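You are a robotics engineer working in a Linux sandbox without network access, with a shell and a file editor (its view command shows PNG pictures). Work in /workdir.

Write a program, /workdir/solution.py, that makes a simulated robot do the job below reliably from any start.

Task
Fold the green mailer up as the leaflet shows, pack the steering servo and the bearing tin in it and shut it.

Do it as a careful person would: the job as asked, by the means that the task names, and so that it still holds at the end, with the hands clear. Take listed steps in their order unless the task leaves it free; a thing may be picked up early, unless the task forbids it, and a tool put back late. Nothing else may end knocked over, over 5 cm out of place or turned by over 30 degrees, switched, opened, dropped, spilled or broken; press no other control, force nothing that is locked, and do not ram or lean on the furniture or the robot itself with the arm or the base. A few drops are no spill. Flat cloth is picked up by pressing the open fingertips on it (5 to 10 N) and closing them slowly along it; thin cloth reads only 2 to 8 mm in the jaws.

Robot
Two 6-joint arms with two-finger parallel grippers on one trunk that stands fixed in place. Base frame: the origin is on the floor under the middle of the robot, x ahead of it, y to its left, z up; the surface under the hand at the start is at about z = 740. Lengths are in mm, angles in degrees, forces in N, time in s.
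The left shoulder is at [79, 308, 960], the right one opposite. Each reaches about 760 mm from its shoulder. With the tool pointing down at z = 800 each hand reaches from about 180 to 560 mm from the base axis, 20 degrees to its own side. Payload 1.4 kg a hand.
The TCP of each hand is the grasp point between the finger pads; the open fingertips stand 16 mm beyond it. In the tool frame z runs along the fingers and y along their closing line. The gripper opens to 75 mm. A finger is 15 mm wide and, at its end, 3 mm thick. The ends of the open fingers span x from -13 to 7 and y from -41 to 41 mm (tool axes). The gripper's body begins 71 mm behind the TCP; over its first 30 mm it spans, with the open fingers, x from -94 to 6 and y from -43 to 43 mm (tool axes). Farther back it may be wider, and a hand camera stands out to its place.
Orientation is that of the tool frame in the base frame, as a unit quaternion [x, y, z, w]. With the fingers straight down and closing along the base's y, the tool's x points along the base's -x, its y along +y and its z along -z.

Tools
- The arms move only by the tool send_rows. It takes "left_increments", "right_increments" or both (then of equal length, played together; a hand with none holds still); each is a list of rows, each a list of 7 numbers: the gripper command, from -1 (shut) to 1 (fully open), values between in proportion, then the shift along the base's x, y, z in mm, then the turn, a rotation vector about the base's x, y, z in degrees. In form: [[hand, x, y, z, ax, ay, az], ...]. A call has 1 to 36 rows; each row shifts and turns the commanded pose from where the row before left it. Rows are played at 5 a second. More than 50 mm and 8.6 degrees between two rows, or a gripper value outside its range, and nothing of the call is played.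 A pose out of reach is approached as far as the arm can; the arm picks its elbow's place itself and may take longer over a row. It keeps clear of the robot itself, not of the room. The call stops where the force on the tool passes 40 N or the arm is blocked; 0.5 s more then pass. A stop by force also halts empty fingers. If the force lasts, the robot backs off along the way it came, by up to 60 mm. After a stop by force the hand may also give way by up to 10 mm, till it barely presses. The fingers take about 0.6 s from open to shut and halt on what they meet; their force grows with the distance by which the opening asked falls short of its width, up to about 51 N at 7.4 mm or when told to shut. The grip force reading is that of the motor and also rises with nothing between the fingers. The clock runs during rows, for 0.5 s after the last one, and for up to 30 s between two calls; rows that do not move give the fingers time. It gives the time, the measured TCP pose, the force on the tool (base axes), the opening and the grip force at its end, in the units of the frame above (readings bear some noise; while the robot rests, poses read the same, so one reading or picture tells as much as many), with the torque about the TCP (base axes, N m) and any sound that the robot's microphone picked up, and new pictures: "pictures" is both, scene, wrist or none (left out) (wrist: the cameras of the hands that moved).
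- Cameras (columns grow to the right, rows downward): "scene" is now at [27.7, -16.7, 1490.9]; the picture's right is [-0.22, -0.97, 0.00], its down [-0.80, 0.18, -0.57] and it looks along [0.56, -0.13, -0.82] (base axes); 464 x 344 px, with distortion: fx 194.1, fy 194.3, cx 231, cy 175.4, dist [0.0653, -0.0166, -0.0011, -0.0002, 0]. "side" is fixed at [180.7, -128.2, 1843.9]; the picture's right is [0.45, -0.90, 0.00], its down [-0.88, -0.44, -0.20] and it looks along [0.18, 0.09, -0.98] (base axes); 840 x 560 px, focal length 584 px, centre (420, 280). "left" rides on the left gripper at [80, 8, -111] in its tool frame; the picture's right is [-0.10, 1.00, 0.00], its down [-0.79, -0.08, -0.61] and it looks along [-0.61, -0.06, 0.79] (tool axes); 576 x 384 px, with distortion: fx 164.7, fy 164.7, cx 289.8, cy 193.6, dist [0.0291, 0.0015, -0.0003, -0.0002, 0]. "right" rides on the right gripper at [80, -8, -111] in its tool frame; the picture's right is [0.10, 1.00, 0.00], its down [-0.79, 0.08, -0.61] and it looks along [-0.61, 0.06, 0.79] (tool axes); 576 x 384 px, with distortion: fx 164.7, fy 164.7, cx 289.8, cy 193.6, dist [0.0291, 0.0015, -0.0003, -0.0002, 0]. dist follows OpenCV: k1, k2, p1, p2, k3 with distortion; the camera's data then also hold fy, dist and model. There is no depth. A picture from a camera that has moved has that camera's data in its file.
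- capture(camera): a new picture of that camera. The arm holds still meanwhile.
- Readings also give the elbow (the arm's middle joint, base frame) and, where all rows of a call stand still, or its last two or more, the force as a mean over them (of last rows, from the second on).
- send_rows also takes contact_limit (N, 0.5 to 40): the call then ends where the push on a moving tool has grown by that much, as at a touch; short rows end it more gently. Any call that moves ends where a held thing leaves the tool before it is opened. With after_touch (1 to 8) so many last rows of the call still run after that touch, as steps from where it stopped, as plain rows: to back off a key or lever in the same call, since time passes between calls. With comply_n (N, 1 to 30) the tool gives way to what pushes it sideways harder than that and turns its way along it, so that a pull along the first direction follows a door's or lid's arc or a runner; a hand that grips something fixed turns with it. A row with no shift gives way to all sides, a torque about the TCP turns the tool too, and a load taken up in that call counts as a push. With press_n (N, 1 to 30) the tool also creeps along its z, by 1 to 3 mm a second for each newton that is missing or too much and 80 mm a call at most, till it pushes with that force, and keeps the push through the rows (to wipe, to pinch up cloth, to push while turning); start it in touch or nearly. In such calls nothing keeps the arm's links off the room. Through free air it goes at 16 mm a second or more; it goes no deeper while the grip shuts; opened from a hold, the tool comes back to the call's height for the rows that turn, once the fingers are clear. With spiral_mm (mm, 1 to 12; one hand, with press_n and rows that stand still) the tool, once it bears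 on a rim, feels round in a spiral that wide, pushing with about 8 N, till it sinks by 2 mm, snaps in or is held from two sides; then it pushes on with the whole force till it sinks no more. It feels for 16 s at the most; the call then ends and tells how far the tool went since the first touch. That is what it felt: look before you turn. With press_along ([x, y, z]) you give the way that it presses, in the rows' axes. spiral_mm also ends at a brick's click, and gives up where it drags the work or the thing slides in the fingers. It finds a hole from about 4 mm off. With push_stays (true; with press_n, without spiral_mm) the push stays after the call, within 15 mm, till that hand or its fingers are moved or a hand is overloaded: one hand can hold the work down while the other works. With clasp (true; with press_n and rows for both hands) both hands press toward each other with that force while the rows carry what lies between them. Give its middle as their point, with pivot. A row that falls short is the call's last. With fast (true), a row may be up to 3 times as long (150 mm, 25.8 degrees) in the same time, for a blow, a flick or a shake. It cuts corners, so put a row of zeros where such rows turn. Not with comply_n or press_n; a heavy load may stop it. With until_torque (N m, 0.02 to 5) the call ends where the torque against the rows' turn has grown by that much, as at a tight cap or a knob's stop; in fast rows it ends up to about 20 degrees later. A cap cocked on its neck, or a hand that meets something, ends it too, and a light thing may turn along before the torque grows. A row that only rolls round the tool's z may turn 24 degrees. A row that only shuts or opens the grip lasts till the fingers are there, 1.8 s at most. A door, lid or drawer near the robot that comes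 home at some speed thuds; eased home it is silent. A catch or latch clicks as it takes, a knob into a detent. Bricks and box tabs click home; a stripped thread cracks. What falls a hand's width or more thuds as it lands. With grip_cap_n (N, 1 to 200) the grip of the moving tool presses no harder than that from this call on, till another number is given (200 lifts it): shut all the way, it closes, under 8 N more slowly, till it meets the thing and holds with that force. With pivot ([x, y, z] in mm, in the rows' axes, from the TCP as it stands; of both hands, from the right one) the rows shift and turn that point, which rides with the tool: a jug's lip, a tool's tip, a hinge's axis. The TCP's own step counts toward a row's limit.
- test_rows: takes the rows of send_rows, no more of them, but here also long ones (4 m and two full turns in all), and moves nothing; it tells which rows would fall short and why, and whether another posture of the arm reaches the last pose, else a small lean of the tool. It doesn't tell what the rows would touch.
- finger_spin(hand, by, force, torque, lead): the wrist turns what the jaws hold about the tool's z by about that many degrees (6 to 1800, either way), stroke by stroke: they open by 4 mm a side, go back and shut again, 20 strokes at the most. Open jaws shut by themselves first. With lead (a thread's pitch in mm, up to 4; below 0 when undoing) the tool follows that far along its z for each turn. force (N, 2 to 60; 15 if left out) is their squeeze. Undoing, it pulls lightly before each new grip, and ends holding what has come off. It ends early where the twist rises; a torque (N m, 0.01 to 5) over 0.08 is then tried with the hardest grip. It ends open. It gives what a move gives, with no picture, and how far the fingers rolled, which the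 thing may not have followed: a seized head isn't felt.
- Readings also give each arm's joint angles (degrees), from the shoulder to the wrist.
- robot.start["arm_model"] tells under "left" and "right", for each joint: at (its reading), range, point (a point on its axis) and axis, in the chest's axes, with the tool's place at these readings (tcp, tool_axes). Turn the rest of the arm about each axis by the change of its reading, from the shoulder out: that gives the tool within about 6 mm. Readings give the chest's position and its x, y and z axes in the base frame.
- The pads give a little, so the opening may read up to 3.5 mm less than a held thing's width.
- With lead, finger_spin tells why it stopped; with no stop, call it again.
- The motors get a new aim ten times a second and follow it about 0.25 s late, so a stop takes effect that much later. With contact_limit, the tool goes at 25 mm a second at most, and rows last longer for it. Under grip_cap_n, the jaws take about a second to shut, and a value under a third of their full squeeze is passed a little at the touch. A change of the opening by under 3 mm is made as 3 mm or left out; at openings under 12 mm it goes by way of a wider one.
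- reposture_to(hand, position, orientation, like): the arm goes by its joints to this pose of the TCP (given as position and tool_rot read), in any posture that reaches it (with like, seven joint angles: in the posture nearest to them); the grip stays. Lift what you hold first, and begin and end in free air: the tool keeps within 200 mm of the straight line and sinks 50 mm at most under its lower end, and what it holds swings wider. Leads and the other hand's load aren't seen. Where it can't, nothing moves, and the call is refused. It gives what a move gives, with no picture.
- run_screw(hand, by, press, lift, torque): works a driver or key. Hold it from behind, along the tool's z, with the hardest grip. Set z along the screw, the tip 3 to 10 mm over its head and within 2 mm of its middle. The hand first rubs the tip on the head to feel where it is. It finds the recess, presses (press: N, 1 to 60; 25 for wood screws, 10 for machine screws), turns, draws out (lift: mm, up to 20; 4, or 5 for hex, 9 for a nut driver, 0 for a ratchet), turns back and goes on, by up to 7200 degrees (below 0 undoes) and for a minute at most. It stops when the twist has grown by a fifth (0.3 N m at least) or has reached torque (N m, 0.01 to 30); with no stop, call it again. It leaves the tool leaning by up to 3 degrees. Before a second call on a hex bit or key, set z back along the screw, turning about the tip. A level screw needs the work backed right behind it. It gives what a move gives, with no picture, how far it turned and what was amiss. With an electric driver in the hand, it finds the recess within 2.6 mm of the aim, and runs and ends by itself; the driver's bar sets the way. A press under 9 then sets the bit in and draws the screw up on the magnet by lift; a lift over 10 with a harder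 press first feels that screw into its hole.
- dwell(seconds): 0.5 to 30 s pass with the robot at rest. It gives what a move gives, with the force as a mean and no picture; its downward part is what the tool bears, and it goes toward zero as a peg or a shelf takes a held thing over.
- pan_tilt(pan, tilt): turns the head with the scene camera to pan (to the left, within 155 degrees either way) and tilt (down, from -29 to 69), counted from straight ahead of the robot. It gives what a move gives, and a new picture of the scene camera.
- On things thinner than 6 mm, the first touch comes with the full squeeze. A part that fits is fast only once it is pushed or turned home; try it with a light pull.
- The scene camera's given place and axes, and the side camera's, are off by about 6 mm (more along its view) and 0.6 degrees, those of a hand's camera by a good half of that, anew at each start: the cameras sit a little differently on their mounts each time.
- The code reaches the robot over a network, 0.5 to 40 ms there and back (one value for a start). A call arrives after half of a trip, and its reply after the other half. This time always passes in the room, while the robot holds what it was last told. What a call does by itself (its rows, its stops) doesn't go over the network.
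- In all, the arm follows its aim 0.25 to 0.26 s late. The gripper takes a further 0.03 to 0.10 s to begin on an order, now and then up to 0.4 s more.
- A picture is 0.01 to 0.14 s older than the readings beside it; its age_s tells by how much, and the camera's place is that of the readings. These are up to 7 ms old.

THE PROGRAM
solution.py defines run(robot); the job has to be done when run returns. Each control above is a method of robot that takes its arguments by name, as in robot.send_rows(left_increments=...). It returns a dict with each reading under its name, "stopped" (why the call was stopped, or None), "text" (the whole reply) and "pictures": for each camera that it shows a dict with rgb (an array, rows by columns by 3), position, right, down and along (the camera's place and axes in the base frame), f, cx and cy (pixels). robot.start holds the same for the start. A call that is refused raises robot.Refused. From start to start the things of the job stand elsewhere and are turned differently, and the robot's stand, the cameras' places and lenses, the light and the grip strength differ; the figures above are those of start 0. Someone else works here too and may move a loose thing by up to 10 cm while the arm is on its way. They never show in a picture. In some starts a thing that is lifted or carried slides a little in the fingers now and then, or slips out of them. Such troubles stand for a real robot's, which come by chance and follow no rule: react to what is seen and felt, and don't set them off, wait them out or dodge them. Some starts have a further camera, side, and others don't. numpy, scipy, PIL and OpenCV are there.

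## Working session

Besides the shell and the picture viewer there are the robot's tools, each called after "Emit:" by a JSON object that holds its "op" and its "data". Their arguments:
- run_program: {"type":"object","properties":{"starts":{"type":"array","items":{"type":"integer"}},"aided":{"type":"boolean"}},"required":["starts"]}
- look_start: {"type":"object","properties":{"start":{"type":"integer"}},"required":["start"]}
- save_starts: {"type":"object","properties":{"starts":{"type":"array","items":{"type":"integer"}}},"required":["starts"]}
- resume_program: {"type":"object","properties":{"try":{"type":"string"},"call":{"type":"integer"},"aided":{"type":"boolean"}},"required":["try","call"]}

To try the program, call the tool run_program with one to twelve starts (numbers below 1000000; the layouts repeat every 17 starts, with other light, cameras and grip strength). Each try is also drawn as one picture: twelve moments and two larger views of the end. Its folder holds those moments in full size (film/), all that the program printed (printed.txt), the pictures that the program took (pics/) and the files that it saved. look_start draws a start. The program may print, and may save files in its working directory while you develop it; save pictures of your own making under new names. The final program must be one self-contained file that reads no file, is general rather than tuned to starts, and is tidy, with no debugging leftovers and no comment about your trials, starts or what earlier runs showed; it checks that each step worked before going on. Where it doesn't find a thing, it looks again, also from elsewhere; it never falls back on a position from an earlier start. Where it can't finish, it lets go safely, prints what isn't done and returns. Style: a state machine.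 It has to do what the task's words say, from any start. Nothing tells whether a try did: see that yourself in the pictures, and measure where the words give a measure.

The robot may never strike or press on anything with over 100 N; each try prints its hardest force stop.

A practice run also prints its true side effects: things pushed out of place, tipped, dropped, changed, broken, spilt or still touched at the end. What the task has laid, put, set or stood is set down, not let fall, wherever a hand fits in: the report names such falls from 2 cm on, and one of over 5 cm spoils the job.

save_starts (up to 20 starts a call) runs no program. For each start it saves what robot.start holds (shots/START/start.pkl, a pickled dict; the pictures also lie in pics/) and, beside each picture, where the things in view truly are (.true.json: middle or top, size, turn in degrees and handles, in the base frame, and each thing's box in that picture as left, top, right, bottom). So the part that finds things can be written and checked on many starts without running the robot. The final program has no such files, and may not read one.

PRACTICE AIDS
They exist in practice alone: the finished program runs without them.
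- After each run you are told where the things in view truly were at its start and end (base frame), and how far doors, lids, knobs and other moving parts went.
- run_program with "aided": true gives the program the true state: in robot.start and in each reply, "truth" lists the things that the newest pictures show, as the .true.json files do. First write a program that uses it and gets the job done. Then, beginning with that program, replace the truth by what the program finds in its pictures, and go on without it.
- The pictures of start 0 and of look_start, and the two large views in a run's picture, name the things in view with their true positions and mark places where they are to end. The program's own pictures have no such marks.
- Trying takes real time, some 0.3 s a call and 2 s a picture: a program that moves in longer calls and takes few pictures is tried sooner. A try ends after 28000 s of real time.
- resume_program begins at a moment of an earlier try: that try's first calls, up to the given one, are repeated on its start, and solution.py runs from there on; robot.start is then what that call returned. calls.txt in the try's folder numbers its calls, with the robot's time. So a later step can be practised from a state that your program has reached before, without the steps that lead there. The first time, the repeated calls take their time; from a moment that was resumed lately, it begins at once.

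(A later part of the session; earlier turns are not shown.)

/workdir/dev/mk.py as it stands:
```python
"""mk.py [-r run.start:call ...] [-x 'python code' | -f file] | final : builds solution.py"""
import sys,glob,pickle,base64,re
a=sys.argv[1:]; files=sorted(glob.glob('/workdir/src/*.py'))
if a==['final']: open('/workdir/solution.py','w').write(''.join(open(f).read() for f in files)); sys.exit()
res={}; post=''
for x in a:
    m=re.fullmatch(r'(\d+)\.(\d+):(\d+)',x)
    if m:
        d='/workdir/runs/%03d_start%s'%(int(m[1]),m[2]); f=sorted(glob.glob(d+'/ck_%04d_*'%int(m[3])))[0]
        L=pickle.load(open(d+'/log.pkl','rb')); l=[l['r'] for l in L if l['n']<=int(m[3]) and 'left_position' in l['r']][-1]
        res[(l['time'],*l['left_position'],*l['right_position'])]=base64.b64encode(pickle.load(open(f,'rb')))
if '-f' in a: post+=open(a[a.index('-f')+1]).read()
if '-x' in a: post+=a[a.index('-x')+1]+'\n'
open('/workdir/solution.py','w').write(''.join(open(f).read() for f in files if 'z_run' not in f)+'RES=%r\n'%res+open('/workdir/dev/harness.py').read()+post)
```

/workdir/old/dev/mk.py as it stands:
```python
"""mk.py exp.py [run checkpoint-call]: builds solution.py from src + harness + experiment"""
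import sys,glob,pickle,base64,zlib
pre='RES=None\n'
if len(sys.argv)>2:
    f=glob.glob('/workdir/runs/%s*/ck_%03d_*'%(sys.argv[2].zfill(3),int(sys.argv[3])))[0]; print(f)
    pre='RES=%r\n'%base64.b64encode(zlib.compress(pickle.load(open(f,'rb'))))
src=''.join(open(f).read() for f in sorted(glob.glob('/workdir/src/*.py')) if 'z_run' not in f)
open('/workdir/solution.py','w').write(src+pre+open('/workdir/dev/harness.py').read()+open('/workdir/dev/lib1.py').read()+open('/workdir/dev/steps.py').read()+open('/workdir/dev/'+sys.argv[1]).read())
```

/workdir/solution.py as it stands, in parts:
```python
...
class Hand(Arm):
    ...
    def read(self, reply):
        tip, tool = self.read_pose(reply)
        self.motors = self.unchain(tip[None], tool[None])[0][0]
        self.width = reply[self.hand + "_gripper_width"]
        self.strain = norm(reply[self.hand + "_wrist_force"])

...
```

```bash
cd /workdir && cat > tmp/hs.py <<'E'
"""hs.py rundirs: per shut attempt true lid/tuck at handover and after the pinch"""
import sys,re
for d in sys.argv[1:]:
    a=dict(lid=0,tuck=0); out=[]; n=0; hand=None; worst=0
    for l in open(d+'/log.txt'):
        for k,v in re.findall(r' (lid|tuck)=(-?\d+)',l): a[k]=int(v)
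        if 'fork_tuck:3' in l and 'fork_tuck:32' not in l: n+=1; hand=(a['lid'],a['tuck'])
        m=re.search(r'pinch_tuck:2\d .* e\((-?\d+),(-?\d+),(-?\d+)\)',l)
        if m: worst=max(worst,sum(int(x)**2 for x in m.groups())**.5); end=(a['lid'],a['tuck'])
        if n and ('!!' in l or 'lower_lid' in l):
            out.append('n%d %d+%d=%d'%(n,*hand,sum(hand))+(' ->%d,%d m%.0f'%(*end,worst) if worst else '')); n=0; worst=0
        if '!!' in l and 'SABO' not in l and 'is folded' not in l: out.append('!'+l.strip()[7:60])
    print(d.split('/')[-1],' | '.join(out))
E
python3 tmp/hs.py $(ls -d runs/* | tail -6)
```

```text
154_start8103 n9 7+89=96 ->10,128 m6 | n9 8+89=97 ->8,126 m8 | n8 8+90=98 ->8,126 m7
155_start8108 n9 4+87=91 ->9,121 m5 | n9 6+88=94 ->6,128 m8 | n9 6+91=97 ->4,129 m6
156_start8007 n9 13+81=94 ->18,118 m6 | n9 14+81=95 ->14,125 m9 | n9 12+84=96 ->14,124 m8
157_start8103 n7 8+96=104 ->8,124 m6 | n8 7+95=102 ->7,126 m6 | n7 8+96=104 ->6,126 m6
158_start8108 n8 4+96=100 ->6,124 m8 | n9 7+97=104 ->5,126 m3 | n8 5+92=97 ->5,124 m4
159_start8007 n7 12+90=102 ->15,124 m4 | n8 13+96=109 ->11,127 m5 | n8 13+87=100 ->14,123 m6
```

```bash
cd /workdir
python3 dev/mk.py final && cp solution.py old/final_160.py && cp -r src old/src_160 && awk 'length>120' solution.py; python3 -m pyflakes solution.py 2>/dev/null; python3 -c "import ast;ast.parse(open('solution.py').read());print('ok')"; grep -n "open(\|pickle\|truth\|TRACE\|SABOT" solution.py; diff old/final_144.py solution.py
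```

```text
ok
1672a1673,1674
> TUCK_LEVEL = 96  # lid and tuck flap together at the handover; fingers slide off a flap that slopes much either way
> TUCK_REST = 55  # about where the flap springs back to from there
1775,1778c1777,1785
<         self.fork_tuck(self.right)
<         self.pinch_tuck(self.left)
<         self.lower_lid(self.left)
<         self.press_lid(self.right, self.left)
---
>         angles = self.mailer.angles
>         try:
>             self.fork_tuck(self.right)
>             self.pinch_tuck(self.left)
>             self.lower_lid(self.left)
>             self.press_lid(self.right, self.left)
>         finally:
>             if angles["lid"] < 68:
>                 angles["tuck"] = min(angles["tuck"], TUCK_REST)
1818,1819c1825,1826
<         extra = 0
<         for angles in [*np.array_split(np.linspace(start, 96, 15), 5), [96], [96]]:
---
>         extra, end = 0, TUCK_LEVEL - lid - LID_GIVE
>         for angles in [*np.array_split(np.linspace(start, end - 1.5, 12), 4), *np.arange(end, end + 9, 1.5)[:, None]]:
1822,1823c1829
<             extra = np.clip(extra + 0.05 * (lid + LID_GIVE + angles[-1] - state.sum()), -1.5, 2.7)
<             if state[1] > 91:
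---
>             if state.sum() > TUCK_LEVEL:
1825,1826c1831,1833
<         m.angles["lid"], m.angles["tuck"] = state
<         if not 84 < m.angles["tuck"] < 122:
---
>             extra = np.clip(extra + 0.05 * (lid + LID_GIVE + angles[-1] - state.sum()), -1.5, 2.7)
>         m.angles["tuck"] = state[1]
>         if not TUCK_LEVEL - 6 < state.sum() < TUCK_LEVEL + 24:
1827a1835
>         m.angles["lid"] = state[0]
1854c1862
<         for angles in np.array_split(np.linspace(min(start + 3, TUCK_FOLD), TUCK_FOLD, 9), 3):
---
>         for angles in np.array_split(np.linspace(min(start + 3, TUCK_FOLD), TUCK_FOLD, 12), 4):
1857c1865,1867
<         if hand.width > hand.opening + 7 or hand.miss()[2] < -18:
---
>             if norm(hand.miss()) > 15:
>                 raise Trouble("the finger has slid on the tuck flap")
>         if hand.width > hand.opening + 7:
2045c2055,2056
<     TRIES = dict(slide=10, spin=5, crack_front=8, shift=10, seek=8, clear=6, pack=6, inspect=150, recover=25)
---
>     TRIES = dict(slide=10, spin=5, crack_front=8, shift=16, seek=8, clear=6, pack=6, fold_wing=6, shut=9, open_lid=9,
>                  inspect=180, recover=30)
2080,2083c2091,2100
<         """Opens the jaws of these hands off what they grip, and parks them."""
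<         if hands:
<             self.rig.move({hand: [Way(push=RELAXED), Way(opening=min(hand.width + 14, 75) * (hand.width > 1), rows=3)]
<                            for hand in hands}, grip_cap_n=FULL_GRIP)
---
>         """Opens the jaws off what they grip, fully where a flap may spring open in them, and parks these hands."""
>         paths = {}
>         for hand in hands:
>             (tip, tool), wide = hand.aimed(), hand.width > 20
>             opening = 75 if wide else (hand.width + 14) * (hand.width > 1)
>             paths[hand] = [Way(push=RELAXED), Way(opening=opening, rows=3), Way(rows=2)]
>             if wide and tip[2] < TABLE + 200:
>                 paths[hand].append(hand.eased(tip - 55 * tool[:, 2], tool)._replace(rows=5))
>         if paths:
>             self.rig.move(paths, grip_cap_n=FULL_GRIP)
```

Emit:
{"op": "run_program", "data": {"starts": [9001,9002,9003,9004,9005,9006,9007,9008,9009,9010,9011,9012]}}

```text
start 9001: the program ran to its end; ended at 1130 s after 521 calls; force stops 0; side effects: none; picture: runs/160_start9001/film.png
truly, at the start (base frame, mm): green mailer middle [407.0, -181.0, 741.0], turned -108.0 degrees; steering servo middle [484.0, 186.0, 750.0], turned -83.0 degrees; green mailer inside top [410.0, -183.0, 743.0], turned -108.0 degrees; bearing tin middle [458.0, -413.0, 748.0], turned -96.0 degrees; green mailer right inner wall middle [351.0, -358.0, 741.0], turned to 0.0 degrees (shut 90.0, open 0.0); green mailer right wall top middle [360.0, -328.0, 741.0], turned to 0.0 degrees (shut 90.0, open 0.0); green mailer right outer wall middle [370.0, -296.0, 741.0], turned to -0.0 degrees (shut 90.0, open 0.0); green mailer right front ear middle [295.0, -263.0, 741.0], turned to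 -0.0 degrees (shut 90.0, open 0.0); green mailer right back ear middle [451.0, -312.0, 741.0], turned to 0.0 degrees (shut 90.0, open 0.0); yellow phase lead middle [703.0, 407.0, 750.0]; green mailer right lid wing middle [534.0, -328.0, 741.0], turned to 0.0 degrees (shut 90.0, open 0.0)
truly, at the end (base frame, mm): green mailer middle [390.0, 3.0, 741.0], turned -98.0 degrees; steering servo middle [399.0, 33.0, 753.0], turned -8.0 degrees; green mailer inside top [394.0, 2.0, 743.0], turned -98.0 degrees; bearing tin middle [395.0, -23.0, 751.0], turned -112.0 degrees; green mailer left front ear middle [373.0, 94.0, 770.0], turned to 89.5 degrees (shut 90.0, open 0.0); green mailer left wall top middle [403.0, 89.0, 801.0], turned to 84.9 degrees (shut 90.0, open 0.0); green mailer right wall top middle [378.0, -84.0, 801.0], turned to 79.8 degrees (shut 90.0, open 0.0); green mailer right front ear middle [348.0, -80.0, 770.0], turned to 89.5 degrees (shut 90.0, open 0.0); green mailer left outer wall middle [404.0, 93.0, 771.0], turned to 89.5 degrees (shut 90.0, open 0.0); green mailer right outer wall middle [377.0, -88.0, 771.0], turned to 89.6 degrees (shut 90.0, open 0.0); green mailer left inner wall middle [402.0, 86.0, 772.0], turned to 94.4 degrees (shut 90.0, open 0.0); green mailer right inner wall middle [378.0, -80.0, 773.0], turned to 99.3 degrees (shut 90.0, open 0.0); green mailer left lid wing middle [402.0, 79.0, 777.0], turned to 95.3 degrees (shut 90.0, open 0.0); green mailer right lid wing middle [380.0, -75.0, 777.0], turned to 94.5 degrees (shut 90.0, open 0.0); green mailer right back ear middle [407.0, -88.0, 769.0], turned to 89.5 degrees (shut 90.0, open 0.0); green mailer left back ear middle [432.0, 85.0, 769.0], turned to 89.5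 degrees (shut 90.0, open 0.0)
truly, parts that move: green mailer right inner wall turns from 90 (shut) to 0 (open) degrees: 0 at the start, -0.5 to 112 on the way, 99.3 at the end; green mailer right wall top turns from 90 (shut) to 0 (open) degrees: 0 at the start, -5.1 to 88.1 on the way, 79.8 at the end; green mailer right outer wall turns from 90 (shut) to 0 (open) degrees: -0 at the start, -0.1 to 90.4 on the way, 89.6 at the end; green mailer right front ear turns from 90 (shut) to 0 (open) degrees: -0 at the start, -13.7 to 142.4 on the way, 89.5 at the end; green mailer right back ear turns from 90 (shut) to 0 (open) degrees: 0 at the start, -10.5 to 138.2 on the way, 89.5 at the end; green mailer right lid wing turns from 90 (shut) to 0 (open) degrees: 0 at the start, 0 to 158 on the way, 94.5 at the end; green mailer front wall turns from 90 (shut) to 0 (open) degrees: 0 at the start, 0 to 141.4 on the way, 89.2 at the end; green mailer back wall turns from 90 (shut) to 0 (open) degrees: -0 at the start, -0 to 91.3 on the way, 91.2 at the end
The mailer is folded, packed and shut.

start 9002: the program ran to its end; ended at 1223 s after 560 calls; force stops 0; side effects: none; picture: runs/160_start9002/film.png
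truly, at the start (base frame, mm): green mailer middle [479.0, 57.0, 741.0], turned -84.0 degrees; steering servo middle [495.0, 320.0, 750.0], turned -89.0 degrees; green mailer inside top [483.0, 58.0, 743.0], turned -84.0 degrees; bearing tin middle [527.0, -296.0, 748.0], turned -124.0 degrees; green mailer right front ear middle [410.0, -62.0, 741.0], turned to -0.0 degrees (shut 90.0, open 0.0); green mailer front wall middle [397.0, 48.0, 741.0], turned to 0.0 degrees (shut 90.0, open 0.0); green mailer right outer wall middle [493.0, -63.0, 741.0], turned to -0.0 degrees (shut 90.0, open 0.0); green mailer right wall top middle [497.0, -95.0, 741.0], turned to 0.0 degrees (shut 90.0, open 0.0); green mailer right inner wall middle [500.0, -127.0, 741.0], turned to 0.0 degrees (shut 90.0, open 0.0); green mailer left front ear middle [385.0, 158.0, 741.0], turned to -0.0 degrees (shut 90.0, open 0.0); green mailer right back ear middle [573.0, -44.0, 741.0], turned to 0.0 degrees (shut 90.0, open 0.0); green mailer back wall middle [563.0, 67.0, 741.0], turned to -0.0 degrees (shut 90.0, open 0.0); green mailer left outer wall middle [466.0, 177.0, 741.0], turned to -0.0 degrees (shut 90.0, open 0.0); green mailer left wall top middle [462.0, 210.0, 741.0], turned to 0.0 degrees (shut 90.0, open 0.0); green mailer right lid wing middle [656.0, -25.0, 741.0], turned to 0.0 degrees (shut 90.0, open 0.0); green mailer left back ear middle [549.0, 177.0, 741.0], turned to 0.0 degrees (shut 90.0, open 0.0)
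truly, at the end (base frame, mm): green mailer middle [391.0, 4.0, 741.0], turned -97.0 degrees; steering servo middle [402.0, 32.0, 753.0], turned -4.0 degrees; green mailer inside top [395.0, 3.0, 743.0], turned -97.0 degrees; bearing tin middle [388.0, -22.0, 751.0], turned -132.0 degrees; green mailer right wall top middle [380.0, -84.0, 801.0], turned to 80.7 degrees (shut 90.0, open 0.0); green mailer left front ear middle [371.0, 94.0, 770.0], turned to 89.5 degrees (shut 90.0, open 0.0); green mailer left wall top middle [401.0, 91.0, 801.0], turned to 85.4 degrees (shut 90.0, open 0.0); green mailer right outer wall middle [380.0, -87.0, 771.0], turned to 89.6 degrees (shut 90.0, open 0.0); green mailer right inner wall middle [380.0, -80.0, 773.0], turned to 98.5 degrees (shut 90.0, open 0.0); green mailer left outer wall middle [402.0, 94.0, 771.0], turned to 89.5 degrees (shut 90.0, open 0.0); green mailer right lid wing middle [382.0, -74.0, 777.0], turned to 94.0 degrees (shut 90.0, open 0.0); green mailer right back ear middle [410.0, -87.0, 769.0], turned to 89.5 degrees (shut 90.0, open 0.0); green mailer left inner wall middle [401.0, 87.0, 772.0], turned to 93.8 degrees (shut 90.0, open 0.0); green mailer left lid wing middle [401.0, 80.0, 777.0], turned to 95.5 degrees (shut 90.0, open 0.0)
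truly, parts that move: green mailer right front ear turns from 90 (shut) to 0 (open) degrees: -0 at the start, -17 to 142.7 on the way, 89.5 at the end; green mailer front wall turns from 90 (shut) to 0 (open) degrees: 0 at the start, 0 to 142.5 on the way, 89.3 at the end; green mailer right outer wall turns from 90 (shut) to 0 (open) degrees: -0 at the start, -0 to 90.4 on the way, 89.6 at the end; green mailer right wall top turns from 90 (shut) to 0 (open) degrees: 0 at the start, 0 to 88.7 on the way, 80.7 at the end; green mailer right inner wall turns from 90 (shut) to 0 (open) degrees: 0 at the start, -0.1 to 112.8 on the way, 98.5 at the end; green mailer left front ear turns from 90 (shut) to 0 (open) degrees: -0 at the start, -17 to 146.1 on the way, 89.5 at the end; green mailer right back ear turns from 90 (shut) to 0 (open) degrees: 0 at the start, -10.8 to 138.2 on the way, 89.5 at the end; green mailer back wall turns from 90 (shut) to 0 (open) degrees: -0 at the start, -0.1 to 91.3 on the way, 91.2 at the end
pack: the steering servo isn't in the jaws
The mailer is folded, packed and shut.

start 9003: the program ran to its end; ended at 1144 s after 521 calls; force stops 0; side effects: none; picture: runs/160_start9003/film.png
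truly, at the start (base frame, mm): green mailer middle [473.0, -131.0, 741.0], turned -64.0 degrees; steering servo middle [536.0, 174.0, 750.0], turned -95.0 degrees; green mailer inside top [477.0, -129.0, 743.0], turned -64.0 degrees; bearing tin middle [562.0, -459.0, 748.0], turned -107.0 degrees; green mailer front wall middle [399.0, -168.0, 741.0], turned to 0.0 degrees (shut 90.0, open 0.0); green mailer right front ear middle [449.0, -267.0, 741.0], turned to -0.0 degrees (shut 90.0, open 0.0); green mailer left front ear middle [351.0, -67.0, 741.0], turned to -0.0 degrees (shut 90.0, open 0.0); green mailer right outer wall middle [527.0, -239.0, 741.0], turned to -0.0 degrees (shut 90.0, open 0.0); green mailer right wall top middle [541.0, -268.0, 741.0], turned to 0.0 degrees (shut 90.0, open 0.0); green mailer left outer wall middle [420.0, -23.0, 741.0], turned to -0.0 degrees (shut 90.0, open 0.0); green mailer right inner wall middle [555.0, -297.0, 741.0], turned to 0.0 degrees (shut 90.0, open 0.0); green mailer left wall top middle [406.0, 7.0, 741.0], turned to 0.0 degrees (shut 90.0, open 0.0); green mailer back wall middle [548.0, -94.0, 741.0], turned to -0.0 degrees (shut 90.0, open 0.0); green mailer right back ear middle [596.0, -194.0, 741.0], turned to 0.0 degrees (shut 90.0, open 0.0); green mailer left inner wall middle [391.0, 36.0, 741.0], turned to 0.0 degrees (shut 90.0, open 0.0); green mailer left back ear middle [498.0, 5.0, 741.0], turned to 0.0 degrees (shut 90.0, open 0.0)
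truly, at the end (base frame, mm): green mailer middle [390.0, 3.0, 741.0], turned -97.0 degrees; steering servo middle [403.0, 32.0, 753.0], turned -86.0 degrees; green mailer inside top [394.0, 2.0, 743.0], turned -97.0 degrees; bearing tin middle [386.0, -26.0, 751.0], turned -114.0 degrees; green mailer right wall top middle [379.0, -84.0, 801.0], turned to 78.7 degrees (shut 90.0, open 0.0); green mailer left wall top middle [401.0, 90.0, 801.0], turned to 83.3 degrees (shut 90.0, open 0.0); green mailer left front ear middle [371.0, 93.0, 770.0], turned to 89.5 degrees (shut 90.0, open 0.0); green mailer right outer wall middle [379.0, -88.0, 771.0], turned to 89.6 degrees (shut 90.0, open 0.0); green mailer left outer wall middle [401.0, 93.0, 771.0], turned to 89.6 degrees (shut 90.0, open 0.0); green mailer right inner wall middle [380.0, -81.0, 773.0], turned to 100.4 degrees (shut 90.0, open 0.0); green mailer left inner wall middle [401.0, 86.0, 772.0], turned to 95.9 degrees (shut 90.0, open 0.0); green mailer left lid wing middle [401.0, 80.0, 777.0], turned to 94.4 degrees (shut 90.0, open 0.0); green mailer right lid wing middle [381.0, -75.0, 777.0], turned to 94.8 degrees (shut 90.0, open 0.0); green mailer right back ear middle [409.0, -88.0, 769.0], turned to 89.5 degrees (shut 90.0, open 0.0); green mailer left back ear middle [431.0, 86.0, 769.0], turned to 89.5 degrees (shut 90.0, open 0.0)
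truly, parts that move: green mailer front wall turns from 90 (shut) to 0 (open) degrees: 0 at the start, 0 to 140.5 on the way, 89.3 at the end; green mailer right front ear turns from 90 (shut) to 0 (open) degrees: -0 at the start, -11.8 to 141.8 on the way, 89.5 at the end; green mailer left front ear turns from 90 (shut) to 0 (open) degrees: -0 at the start, -11.8 to 144.4 on the way, 89.5 at the end; green mailer right outer wall turns from 90 (shut) to 0 (open) degrees: -0 at the start, -0 to 90.4 on the way, 89.6 at the end; green mailer right wall top turns from 90 (shut) to 0 (open) degrees: 0 at the start, 0 to 86 on the way, 78.7 at the end; green mailer left outer wall turns from 90 (shut) to 0 (open) degrees: -0 at the start, -0.5 to 90.4 on the way, 89.6 at the end; green mailer right inner wall turns from 90 (shut) to 0 (open) degrees: 0 at the start, 0 to 112.3 on the way, 100.4 at the end; green mailer left wall top turns from 90 (shut) to 0 (open) degrees: 0 at the start, -1.8 to 99.2 on the way, 83.3 at the end
The mailer is folded, packed and shut.

start 9004: the program ran to its end; ended at 1152 s after 531 calls; force stops 0; side effects: none; picture: runs/160_start9004/film.png
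truly, at the start (base frame, mm): green mailer middle [440.0, 125.0, 741.0], turned -70.0 degrees; steering servo middle [480.0, 342.0, 750.0], turned -82.0 degrees; green mailer inside top [443.0, 126.0, 743.0], turned -70.0 degrees; bearing tin middle [435.0, -275.0, 748.0], turned -84.0 degrees; green mailer right front ear middle [400.0, -8.0, 741.0], turned to -0.0 degrees (shut 90.0, open 0.0); green mailer right wall top middle [491.0, -20.0, 741.0], turned to 0.0 degrees (shut 90.0, open 0.0); green mailer front wall middle [361.0, 97.0, 741.0], turned to 0.0 degrees (shut 90.0, open 0.0); green mailer right inner wall middle [502.0, -50.0, 741.0], turned to 0.0 degrees (shut 90.0, open 0.0); green mailer right outer wall middle [480.0, 11.0, 741.0], turned to -0.0 degrees (shut 90.0, open 0.0); green mailer right back ear middle [554.0, 48.0, 741.0], turned to 0.0 degrees (shut 90.0, open 0.0); green mailer left inner wall middle [377.0, 299.0, 741.0], turned to 0.0 degrees (shut 90.0, open 0.0); green mailer left front ear middle [325.0, 202.0, 741.0], turned to -0.0 degrees (shut 90.0, open 0.0); green mailer left wall top middle [388.0, 269.0, 741.0], turned to 0.0 degrees (shut 90.0, open 0.0); green mailer back wall middle [518.0, 153.0, 741.0], turned to -0.0 degrees (shut 90.0, open 0.0); green mailer left outer wall middle [399.0, 238.0, 741.0], turned to -0.0 degrees (shut 90.0, open 0.0); green mailer right lid wing middle [630.0, 86.0, 741.0], turned to 0.0 degrees (shut 90.0, open 0.0)
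truly, at the end (base frame, mm): green mailer middle [394.0, 4.0, 741.0], turned -96.0 degrees; steering servo middle [400.0, 35.0, 753.0], turned -3.0 degrees; green mailer inside top [398.0, 4.0, 743.0], turned -96.0 degrees; bearing tin middle [394.0, -22.0, 751.0], turned -87.0 degrees; green mailer left wall top middle [403.0, 92.0, 801.0], turned to 83.7 degrees (shut 90.0, open 0.0); green mailer left front ear middle [373.0, 95.0, 770.0], turned to 89.5 degrees (shut 90.0, open 0.0); green mailer right wall top middle [385.0, -83.0, 801.0], turned to 80.2 degrees (shut 90.0, open 0.0); green mailer left outer wall middle [404.0, 95.0, 771.0], turned to 89.6 degrees (shut 90.0, open 0.0); green mailer left inner wall middle [403.0, 88.0, 772.0], turned to 95.6 degrees (shut 90.0, open 0.0); green mailer right front ear middle [354.0, -79.0, 770.0], turned to 89.5 degrees (shut 90.0, open 0.0); green mailer left lid wing middle [403.0, 82.0, 777.0], turned to 94.5 degrees (shut 90.0, open 0.0); green mailer right outer wall middle [384.0, -86.0, 771.0], turned to 89.6 degrees (shut 90.0, open 0.0); green mailer right inner wall middle [385.0, -79.0, 773.0], turned to 99.0 degrees (shut 90.0, open 0.0); green mailer right lid wing middle [386.0, -73.0, 777.0], turned to 94.9 degrees (shut 90.0, open 0.0); green mailer left back ear middle [433.0, 88.0, 769.0], turned to 89.5 degrees (shut 90.0, open 0.0); green mailer right back ear middle [414.0, -86.0, 769.0], turned to 89.5 degrees (shut 90.0, open 0.0)
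truly, parts that move: green mailer right front ear turns from 90 (shut) to 0 (open) degrees: -0 at the start, -14.9 to 143.6 on the way, 89.5 at the end; green mailer right wall top turns from 90 (shut) to 0 (open) degrees: 0 at the start, 0 to 89.8 on the way, 80.2 at the end; green mailer front wall turns from 90 (shut) to 0 (open) degrees: 0 at the start, 0 to 142 on the way, 89.3 at the end; green mailer right inner wall turns from 90 (shut) to 0 (open) degrees: 0 at the start, 0 to 111.4 on the way, 99 at the end; green mailer right outer wall turns from 90 (shut) to 0 (open) degrees: -0 at the start, -0 to 90.4 on the way, 89.6 at the end; green mailer right back ear turns from 90 (shut) to 0 (open) degrees: 0 at the start, -10.1 to 140.1 on the way, 89.5 at the end; green mailer left inner wall turns from 90 (shut) to 0 (open) degrees: 0 at the start, 0 to 111.4 on the way, 95.6 at the end; green mailer left front ear turns from 90 (shut) to 0 (open) degrees: -0 at the start, -14.9 to 147 on the way, 89.5 at the end
The mailer is folded, packed and shut.

start 9005: the program ran to its end; ended at 1191 s after 550 calls; force stops 0; side effects: none; picture: runs/160_start9005/film.png
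truly, at the start (base frame, mm): green mailer middle [471.0, 0.0, 741.0], turned -78.0 degrees; steering servo middle [559.0, 279.0, 750.0], turned -104.0 degrees; green mailer inside top [475.0, 1.0, 743.0], turned -78.0 degrees; bearing tin middle [525.0, -394.0, 748.0], turned -75.0 degrees; green mailer right front ear middle [414.0, -126.0, 741.0], turned to -0.0 degrees (shut 90.0, open 0.0); green mailer right wall top middle [503.0, -150.0, 741.0], turned to 0.0 degrees (shut 90.0, open 0.0); green mailer right inner wall middle [510.0, -182.0, 741.0], turned to 0.0 degrees (shut 90.0, open 0.0); green mailer right outer wall middle [496.0, -118.0, 741.0], turned to -0.0 degrees (shut 90.0, open 0.0); green mailer front wall middle [390.0, -18.0, 741.0], turned to 0.0 degrees (shut 90.0, open 0.0); green mailer right back ear middle [575.0, -91.0, 741.0], turned to 0.0 degrees (shut 90.0, open 0.0); green mailer left front ear middle [367.0, 91.0, 741.0], turned to -0.0 degrees (shut 90.0, open 0.0); green mailer back wall middle [553.0, 18.0, 741.0], turned to -0.0 degrees (shut 90.0, open 0.0); green mailer left outer wall middle [446.0, 118.0, 741.0], turned to -0.0 degrees (shut 90.0, open 0.0); green mailer right lid wing middle [655.0, -64.0, 741.0], turned to 0.0 degrees (shut 90.0, open 0.0); green mailer left wall top middle [439.0, 150.0, 741.0], turned to 0.0 degrees (shut 90.0, open 0.0); green mailer lid middle [633.0, 35.0, 741.0], turned to -0.0 degrees (shut 90.0, open 0.0)
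truly, at the end (base frame, mm): green mailer middle [387.0, 8.0, 741.0], turned -97.0 degrees; steering servo middle [393.0, 36.0, 753.0], turned 176.0 degrees; green mailer inside top [391.0, 8.0, 743.0], turned -97.0 degrees; bearing tin middle [390.0, -17.0, 751.0], turned -84.0 degrees; green mailer right wall top middle [377.0, -79.0, 801.0], turned to 80.3 degrees (shut 90.0, open 0.0); green mailer left front ear middle [367.0, 99.0, 770.0], turned to 89.5 degrees (shut 90.0, open 0.0); green mailer left wall top middle [397.0, 95.0, 801.0], turned to 84.0 degrees (shut 90.0, open 0.0); green mailer right front ear middle [347.0, -75.0, 770.0], turned to 89.5 degrees (shut 90.0, open 0.0); green mailer right outer wall middle [377.0, -82.0, 771.0], turned to 89.6 degrees (shut 90.0, open 0.0); green mailer left outer wall middle [398.0, 99.0, 771.0], turned to 89.6 degrees (shut 90.0, open 0.0); green mailer right inner wall middle [378.0, -75.0, 773.0], turned to 98.9 degrees (shut 90.0, open 0.0); green mailer right lid wing middle [379.0, -69.0, 777.0], turned to 93.8 degrees (shut 90.0, open 0.0); green mailer left inner wall middle [397.0, 92.0, 772.0], turned to 95.2 degrees (shut 90.0, open 0.0); green mailer right back ear middle [407.0, -82.0, 769.0], turned to 89.5 degrees (shut 90.0, open 0.0); green mailer left lid wing middle [397.0, 85.0, 777.0], turned to 95.9 degrees (shut 90.0, open 0.0)
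truly, parts that move: green mailer right front ear turns from 90 (shut) to 0 (open) degrees: -0 at the start, -13.6 to 143.1 on the way, 89.5 at the end; green mailer right wall top turns from 90 (shut) to 0 (open) degrees: 0 at the start, 0 to 81.9 on the way, 80.3 at the end; green mailer right inner wall turns from 90 (shut) to 0 (open) degrees: 0 at the start, 0 to 111.6 on the way, 98.9 at the end; green mailer right outer wall turns from 90 (shut) to 0 (open) degrees: -0 at the start, -0 to 90.4 on the way, 89.6 at the end; green mailer front wall turns from 90 (shut) to 0 (open) degrees: 0 at the start, -0.2 to 141.4 on the way, 89.3 at the end; green mailer right back ear turns from 90 (shut) to 0 (open) degrees: 0 at the start, -10.7 to 136.6 on the way, 89.5 at the end; green mailer left front ear turns from 90 (shut) to 0 (open) degrees: -0 at the start, -13.6 to 144.7 on the way, 89.5 at the end; green mailer back wall turns from 90 (shut) to 0 (open) degrees: -0 at the start, -0.1 to 91.3 on the way, 91.2 at the end
The mailer is folded, packed and shut.

start 9006: the program ran to its end; ended at 1267 s after 588 calls; force stops 0; side effects: none; picture: runs/160_start9006/film.png
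truly, at the start (base frame, mm): green mailer middle [279.0, 63.0, 741.0], turned -78.0 degrees; steering servo middle [380.0, 336.0, 750.0], turned -76.0 degrees; green mailer inside top [283.0, 64.0, 743.0], turned -78.0 degrees; bearing tin middle [379.0, -312.0, 748.0], turned -120.0 degrees; green mailer right inner wall middle [317.0, -118.0, 741.0], turned to 0.0 degrees (shut 90.0, open 0.0); green mailer right wall top middle [310.0, -87.0, 741.0], turned to 0.0 degrees (shut 90.0, open 0.0); green mailer right outer wall middle [304.0, -55.0, 741.0], turned to -0.0 degrees (shut 90.0, open 0.0); green mailer right front ear middle [221.0, -62.0, 741.0], turned to -0.0 degrees (shut 90.0, open 0.0); green mailer right back ear middle [382.0, -29.0, 741.0], turned to 0.0 degrees (shut 90.0, open 0.0); green mailer right lid wing middle [462.0, -2.0, 741.0], turned to 0.0 degrees (shut 90.0, open 0.0); green mailer left outer wall middle [254.0, 181.0, 741.0], turned to -0.0 degrees (shut 90.0, open 0.0); green mailer left back ear middle [336.0, 189.0, 741.0], turned to 0.0 degrees (shut 90.0, open 0.0); green mailer left wall top middle [247.0, 213.0, 741.0], turned to 0.0 degrees (shut 90.0, open 0.0); green mailer front wall middle [197.0, 46.0, 741.0], turned to 0.0 degrees (shut 90.0, open 0.0); green mailer back wall middle [361.0, 81.0, 741.0], turned to -0.0 degrees (shut 90.0, open 0.0); green mailer left inner wall middle [241.0, 245.0, 741.0], turned to 0.0 degrees (shut 90.0, open 0.0)
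truly, at the end (base frame, mm): green mailer middle [397.0, 8.0, 741.0], turned -102.0 degrees; steering servo middle [409.0, 36.0, 753.0], turned -5.0 degrees; bearing tin middle [391.0, -21.0, 751.0], turned -129.0 degrees; green mailer left front ear middle [386.0, 100.0, 770.0], turned to 89.5 degrees (shut 90.0, open 0.0); green mailer right wall top middle [379.0, -78.0, 801.0], turned to 78.6 degrees (shut 90.0, open 0.0); green mailer left wall top middle [416.0, 93.0, 801.0], turned to 85.1 degrees (shut 90.0, open 0.0); orange phase lead middle [603.0, -409.0, 750.0]; blue phase lead middle [604.0, 467.0, 750.0]; green mailer right outer wall middle [378.0, -81.0, 771.0], turned to 89.6 degrees (shut 90.0, open 0.0); green mailer right front ear middle [349.0, -72.0, 770.0], turned to 89.5 degrees (shut 90.0, open 0.0); green mailer left outer wall middle [417.0, 96.0, 771.0], turned to 89.5 degrees (shut 90.0, open 0.0); green mailer left inner wall middle [415.0, 90.0, 772.0], turned to 94.2 degrees (shut 90.0, open 0.0); green mailer right inner wall middle [380.0, -74.0, 773.0], turned to 100.5 degrees (shut 90.0, open 0.0); yellow phase lead middle [603.0, 557.0, 750.0]; green mailer left lid wing middle [415.0, 83.0, 777.0], turned to 95.5 degrees (shut 90.0, open 0.0); second lead board middle [628.0, -409.0, 743.0], turned -90.0 degrees
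truly, parts that move: green mailer right inner wall turns from 90 (shut) to 0 (open) degrees: 0 at the start, 0 to 111.3 on the way, 100.5 at the end; green mailer right wall top turns from 90 (shut) to 0 (open) degrees: 0 at the start, 0 to 88 on the way, 78.6 at the end; green mailer right outer wall turns from 90 (shut) to 0 (open) degrees: -0 at the start, -0 to 90.4 on the way, 89.6 at the end; green mailer right front ear turns from 90 (shut) to 0 (open) degrees: -0 at the start, -13.5 to 141.1 on the way, 89.5 at the end; green mailer right back ear turns from 90 (shut) to 0 (open) degrees: 0 at the start, -11.8 to 138 on the way, 89.5 at the end; green mailer right lid wing turns from 90 (shut) to 0 (open) degrees: 0 at the start, 0 to 160.1 on the way, 92.2 at the end; green mailer left outer wall turns from 90 (shut) to 0 (open) degrees: -0 at the start, -0 to 90.4 on the way, 89.5 at the end; green mailer left back ear turns from 90 (shut) to 0 (open) degrees: 0 at the start, -1 to 142 on the way, 89.5 at the end
clear: the bearing tin isn't in the jaws
make_side: the front wall isn't in the jaws
The mailer is folded, packed and shut.

start 9007: the program ran to its end; ended at 1174 s after 541 calls; force stops 0; side effects: none; picture: runs/160_start9007/film.png
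truly, at the start (base frame, mm): green mailer middle [299.0, -6.0, 741.0], turned -118.0 degrees; steering servo middle [337.0, 376.0, 750.0], turned -106.0 degrees; green mailer inside top [302.0, -7.0, 743.0], turned -118.0 degrees; bearing tin middle [358.0, -277.0, 748.0], turned -97.0 degrees; green mailer right back ear middle [320.0, -142.0, 741.0], turned to 0.0 degrees (shut 90.0, open 0.0); green mailer right lid wing middle [399.0, -172.0, 741.0], turned to 0.0 degrees (shut 90.0, open 0.0); green mailer right outer wall middle [243.0, -112.0, 741.0], turned to -0.0 degrees (shut 90.0, open 0.0); green mailer back wall middle [373.0, -44.0, 741.0], turned to -0.0 degrees (shut 90.0, open 0.0); green mailer lid middle [445.0, -82.0, 741.0], turned to -0.0 degrees (shut 90.0, open 0.0); green mailer right wall top middle [227.0, -141.0, 741.0], turned to 0.0 degrees (shut 90.0, open 0.0); green mailer right inner wall middle [212.0, -170.0, 741.0], turned to 0.0 degrees (shut 90.0, open 0.0); green mailer tuck flap middle [514.0, -119.0, 741.0], turned to -0.0 degrees (shut 90.0, open 0.0); green mailer right front ear middle [174.0, -66.0, 741.0], turned to -0.0 degrees (shut 90.0, open 0.0); green mailer left lid wing middle [493.0, 7.0, 741.0], turned to 0.0 degrees (shut 90.0, open 0.0); green mailer left back ear middle [423.0, 55.0, 741.0], turned to 0.0 degrees (shut 90.0, open 0.0); green mailer front wall middle [225.0, 33.0, 741.0], turned to 0.0 degrees (shut 90.0, open 0.0)
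truly, at the end (base frame, mm): green mailer middle [406.0, 12.0, 741.0], turned -101.0 degrees; steering servo middle [417.0, 36.0, 753.0], turned 166.0 degrees; green mailer inside top [410.0, 11.0, 743.0], turned -101.0 degrees; bearing tin middle [403.0, -18.0, 751.0], turned -155.0 degrees; green mailer left front ear middle [393.0, 104.0, 770.0], turned to 89.5 degrees (shut 90.0, open 0.0); green mailer left wall top middle [423.0, 98.0, 801.0], turned to 84.5 degrees (shut 90.0, open 0.0); orange phase lead middle [603.0, -409.0, 750.0]; blue phase lead middle [604.0, 467.0, 750.0]; green mailer left outer wall middle [423.0, 101.0, 771.0], turned to 89.5 degrees (shut 90.0, open 0.0); green mailer right wall top middle [390.0, -74.0, 801.0], turned to 81.3 degrees (shut 90.0, open 0.0); green mailer left inner wall middle [422.0, 94.0, 772.0], turned to 94.8 degrees (shut 90.0, open 0.0); green mailer left lid wing middle [422.0, 88.0, 777.0], turned to 95.3 degrees (shut 90.0, open 0.0); yellow phase lead middle [603.0, 557.0, 750.0]; green mailer right front ear middle [360.0, -69.0, 770.0], turned to 89.5 degrees (shut 90.0, open 0.0); green mailer right outer wall middle [389.0, -78.0, 771.0], turned to 89.6 degrees (shut 90.0, open 0.0); green mailer right inner wall middle [391.0, -71.0, 773.0], turned to 97.9 degrees (shut 90.0, open 0.0)
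truly, parts that move: green mailer right back ear turns from 90 (shut) to 0 (open) degrees: 0 at the start, -11.1 to 135.6 on the way, 89.5 at the end; green mailer right lid wing turns from 90 (shut) to 0 (open) degrees: 0 at the start, 0 to 157 on the way, 92.1 at the end; green mailer right outer wall turns from 90 (shut) to 0 (open) degrees: -0 at the start, -0.8 to 90.4 on the way, 89.6 at the end; green mailer back wall turns from 90 (shut) to 0 (open) degrees: -0 at the start, -0 to 91.3 on the way, 91.1 at the end; green mailer lid turns from 90 (shut) to 0 (open) degrees: -0 at the start, -0.1 to 91.5 on the way, 91.5 at the end; green mailer right wall top turns from 90 (shut) to 0 (open) degrees: 0 at the start, -2.5 to 88 on the way, 81.3 at the end; green mailer right inner wall turns from 90 (shut) to 0 (open) degrees: 0 at the start, -0.7 to 111.5 on the way, 97.9 at the end; green mailer tuck flap turns from 90 (shut) to 0 (open) degrees: -0 at the start, -1.5 to 126.1 on the way, 88.1 at the end
The mailer is folded, packed and shut.

start 9008: the program ran to its end; ended at 1170 s after 541 calls; force stops 0; side effects: none; picture: runs/160_start9008/film.png
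truly, at the start (base frame, mm): green mailer middle [364.0, -44.0, 741.0], turned -73.0 degrees; steering servo middle [481.0, 223.0, 750.0], turned -75.0 degrees; green mailer inside top [367.0, -43.0, 743.0], turned -73.0 degrees; bearing tin middle [467.0, -410.0, 748.0], turned -74.0 degrees; green mailer left outer wall middle [328.0, 71.0, 741.0], turned to -0.0 degrees (shut 90.0, open 0.0); green mailer left wall top middle [318.0, 102.0, 741.0], turned to 0.0 degrees (shut 90.0, open 0.0); green mailer left inner wall middle [308.0, 133.0, 741.0], turned to 0.0 degrees (shut 90.0, open 0.0); green mailer left front ear middle [252.0, 37.0, 741.0], turned to -0.0 degrees (shut 90.0, open 0.0); green mailer left back ear middle [409.0, 86.0, 741.0], turned to 0.0 degrees (shut 90.0, open 0.0); green mailer right front ear middle [318.0, -175.0, 741.0], turned to -0.0 degrees (shut 90.0, open 0.0); green mailer front wall middle [284.0, -69.0, 741.0], turned to 0.0 degrees (shut 90.0, open 0.0); green mailer right outer wall middle [400.0, -159.0, 741.0], turned to -0.0 degrees (shut 90.0, open 0.0); green mailer back wall middle [443.0, -19.0, 741.0], turned to -0.0 degrees (shut 90.0, open 0.0); green mailer right wall top middle [409.0, -191.0, 741.0], turned to 0.0 degrees (shut 90.0, open 0.0); green mailer right inner wall middle [419.0, -221.0, 741.0], turned to 0.0 degrees (shut 90.0, open 0.0); green mailer left lid wing middle [492.0, 102.0, 741.0], turned to 0.0 degrees (shut 90.0, open 0.0)
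truly, at the end (base frame, mm): green mailer middle [404.0, -2.0, 741.0], turned -96.0 degrees; green mailer inside top [408.0, -3.0, 743.0], turned -96.0 degrees; bearing tin middle [402.0, -32.0, 751.0], turned -82.0 degrees; green mailer right wall top middle [395.0, -90.0, 801.0], turned to 81.1 degrees (shut 90.0, open 0.0); green mailer right outer wall middle [394.0, -93.0, 771.0], turned to 89.6 degrees (shut 90.0, open 0.0); green mailer left front ear middle [383.0, 88.0, 770.0], turned to 89.5 degrees (shut 90.0, open 0.0); green mailer left wall top middle [413.0, 85.0, 801.0], turned to 85.2 degrees (shut 90.0, open 0.0); green mailer right inner wall middle [395.0, -86.0, 773.0], turned to 98.2 degrees (shut 90.0, open 0.0); green mailer right lid wing middle [397.0, -80.0, 777.0], turned to 93.7 degrees (shut 90.0, open 0.0); green mailer left outer wall middle [413.0, 88.0, 771.0], turned to 89.5 degrees (shut 90.0, open 0.0); green mailer left inner wall middle [413.0, 81.0, 772.0], turned to 94.1 degrees (shut 90.0, open 0.0); green mailer left lid wing middle [413.0, 75.0, 777.0], turned to 94.8 degrees (shut 90.0, open 0.0)
truly, parts that move: green mailer left outer wall turns from 90 (shut) to 0 (open) degrees: -0 at the start, -0 to 90.4 on the way, 89.5 at the end; green mailer left wall top turns from 90 (shut) to 0 (open) degrees: 0 at the start, -4.1 to 99.4 on the way, 85.2 at the end; green mailer left inner wall turns from 90 (shut) to 0 (open) degrees: 0 at the start, -0.6 to 110 on the way, 94.1 at the end; green mailer left front ear turns from 90 (shut) to 0 (open) degrees: -0 at the start, -12.7 to 144.3 on the way, 89.5 at the end; green mailer left back ear turns from 90 (shut) to 0 (open) degrees: 0 at the start, -0.8 to 138.3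 on the way, 89.5 at the end; green mailer right front ear turns from 90 (shut) to 0 (open) degrees: -0 at the start, -12.7 to 141 on the way, 89.5 at the end; green mailer front wall turns from 90 (shut) to 0 (open) degrees: 0 at the start, 0 to 141 on the way, 89.2 at the end; green mailer right outer wall turns from 90 (shut) to 0 (open) degrees: -0 at the start, -0 to 90.4 on the way, 89.6 at the end
The mailer is folded, packed and shut.

start 9009: the program ran to its end; ended at 1194 s after 551 calls; force stops 0; side effects: none; picture: runs/160_start9009/film.png
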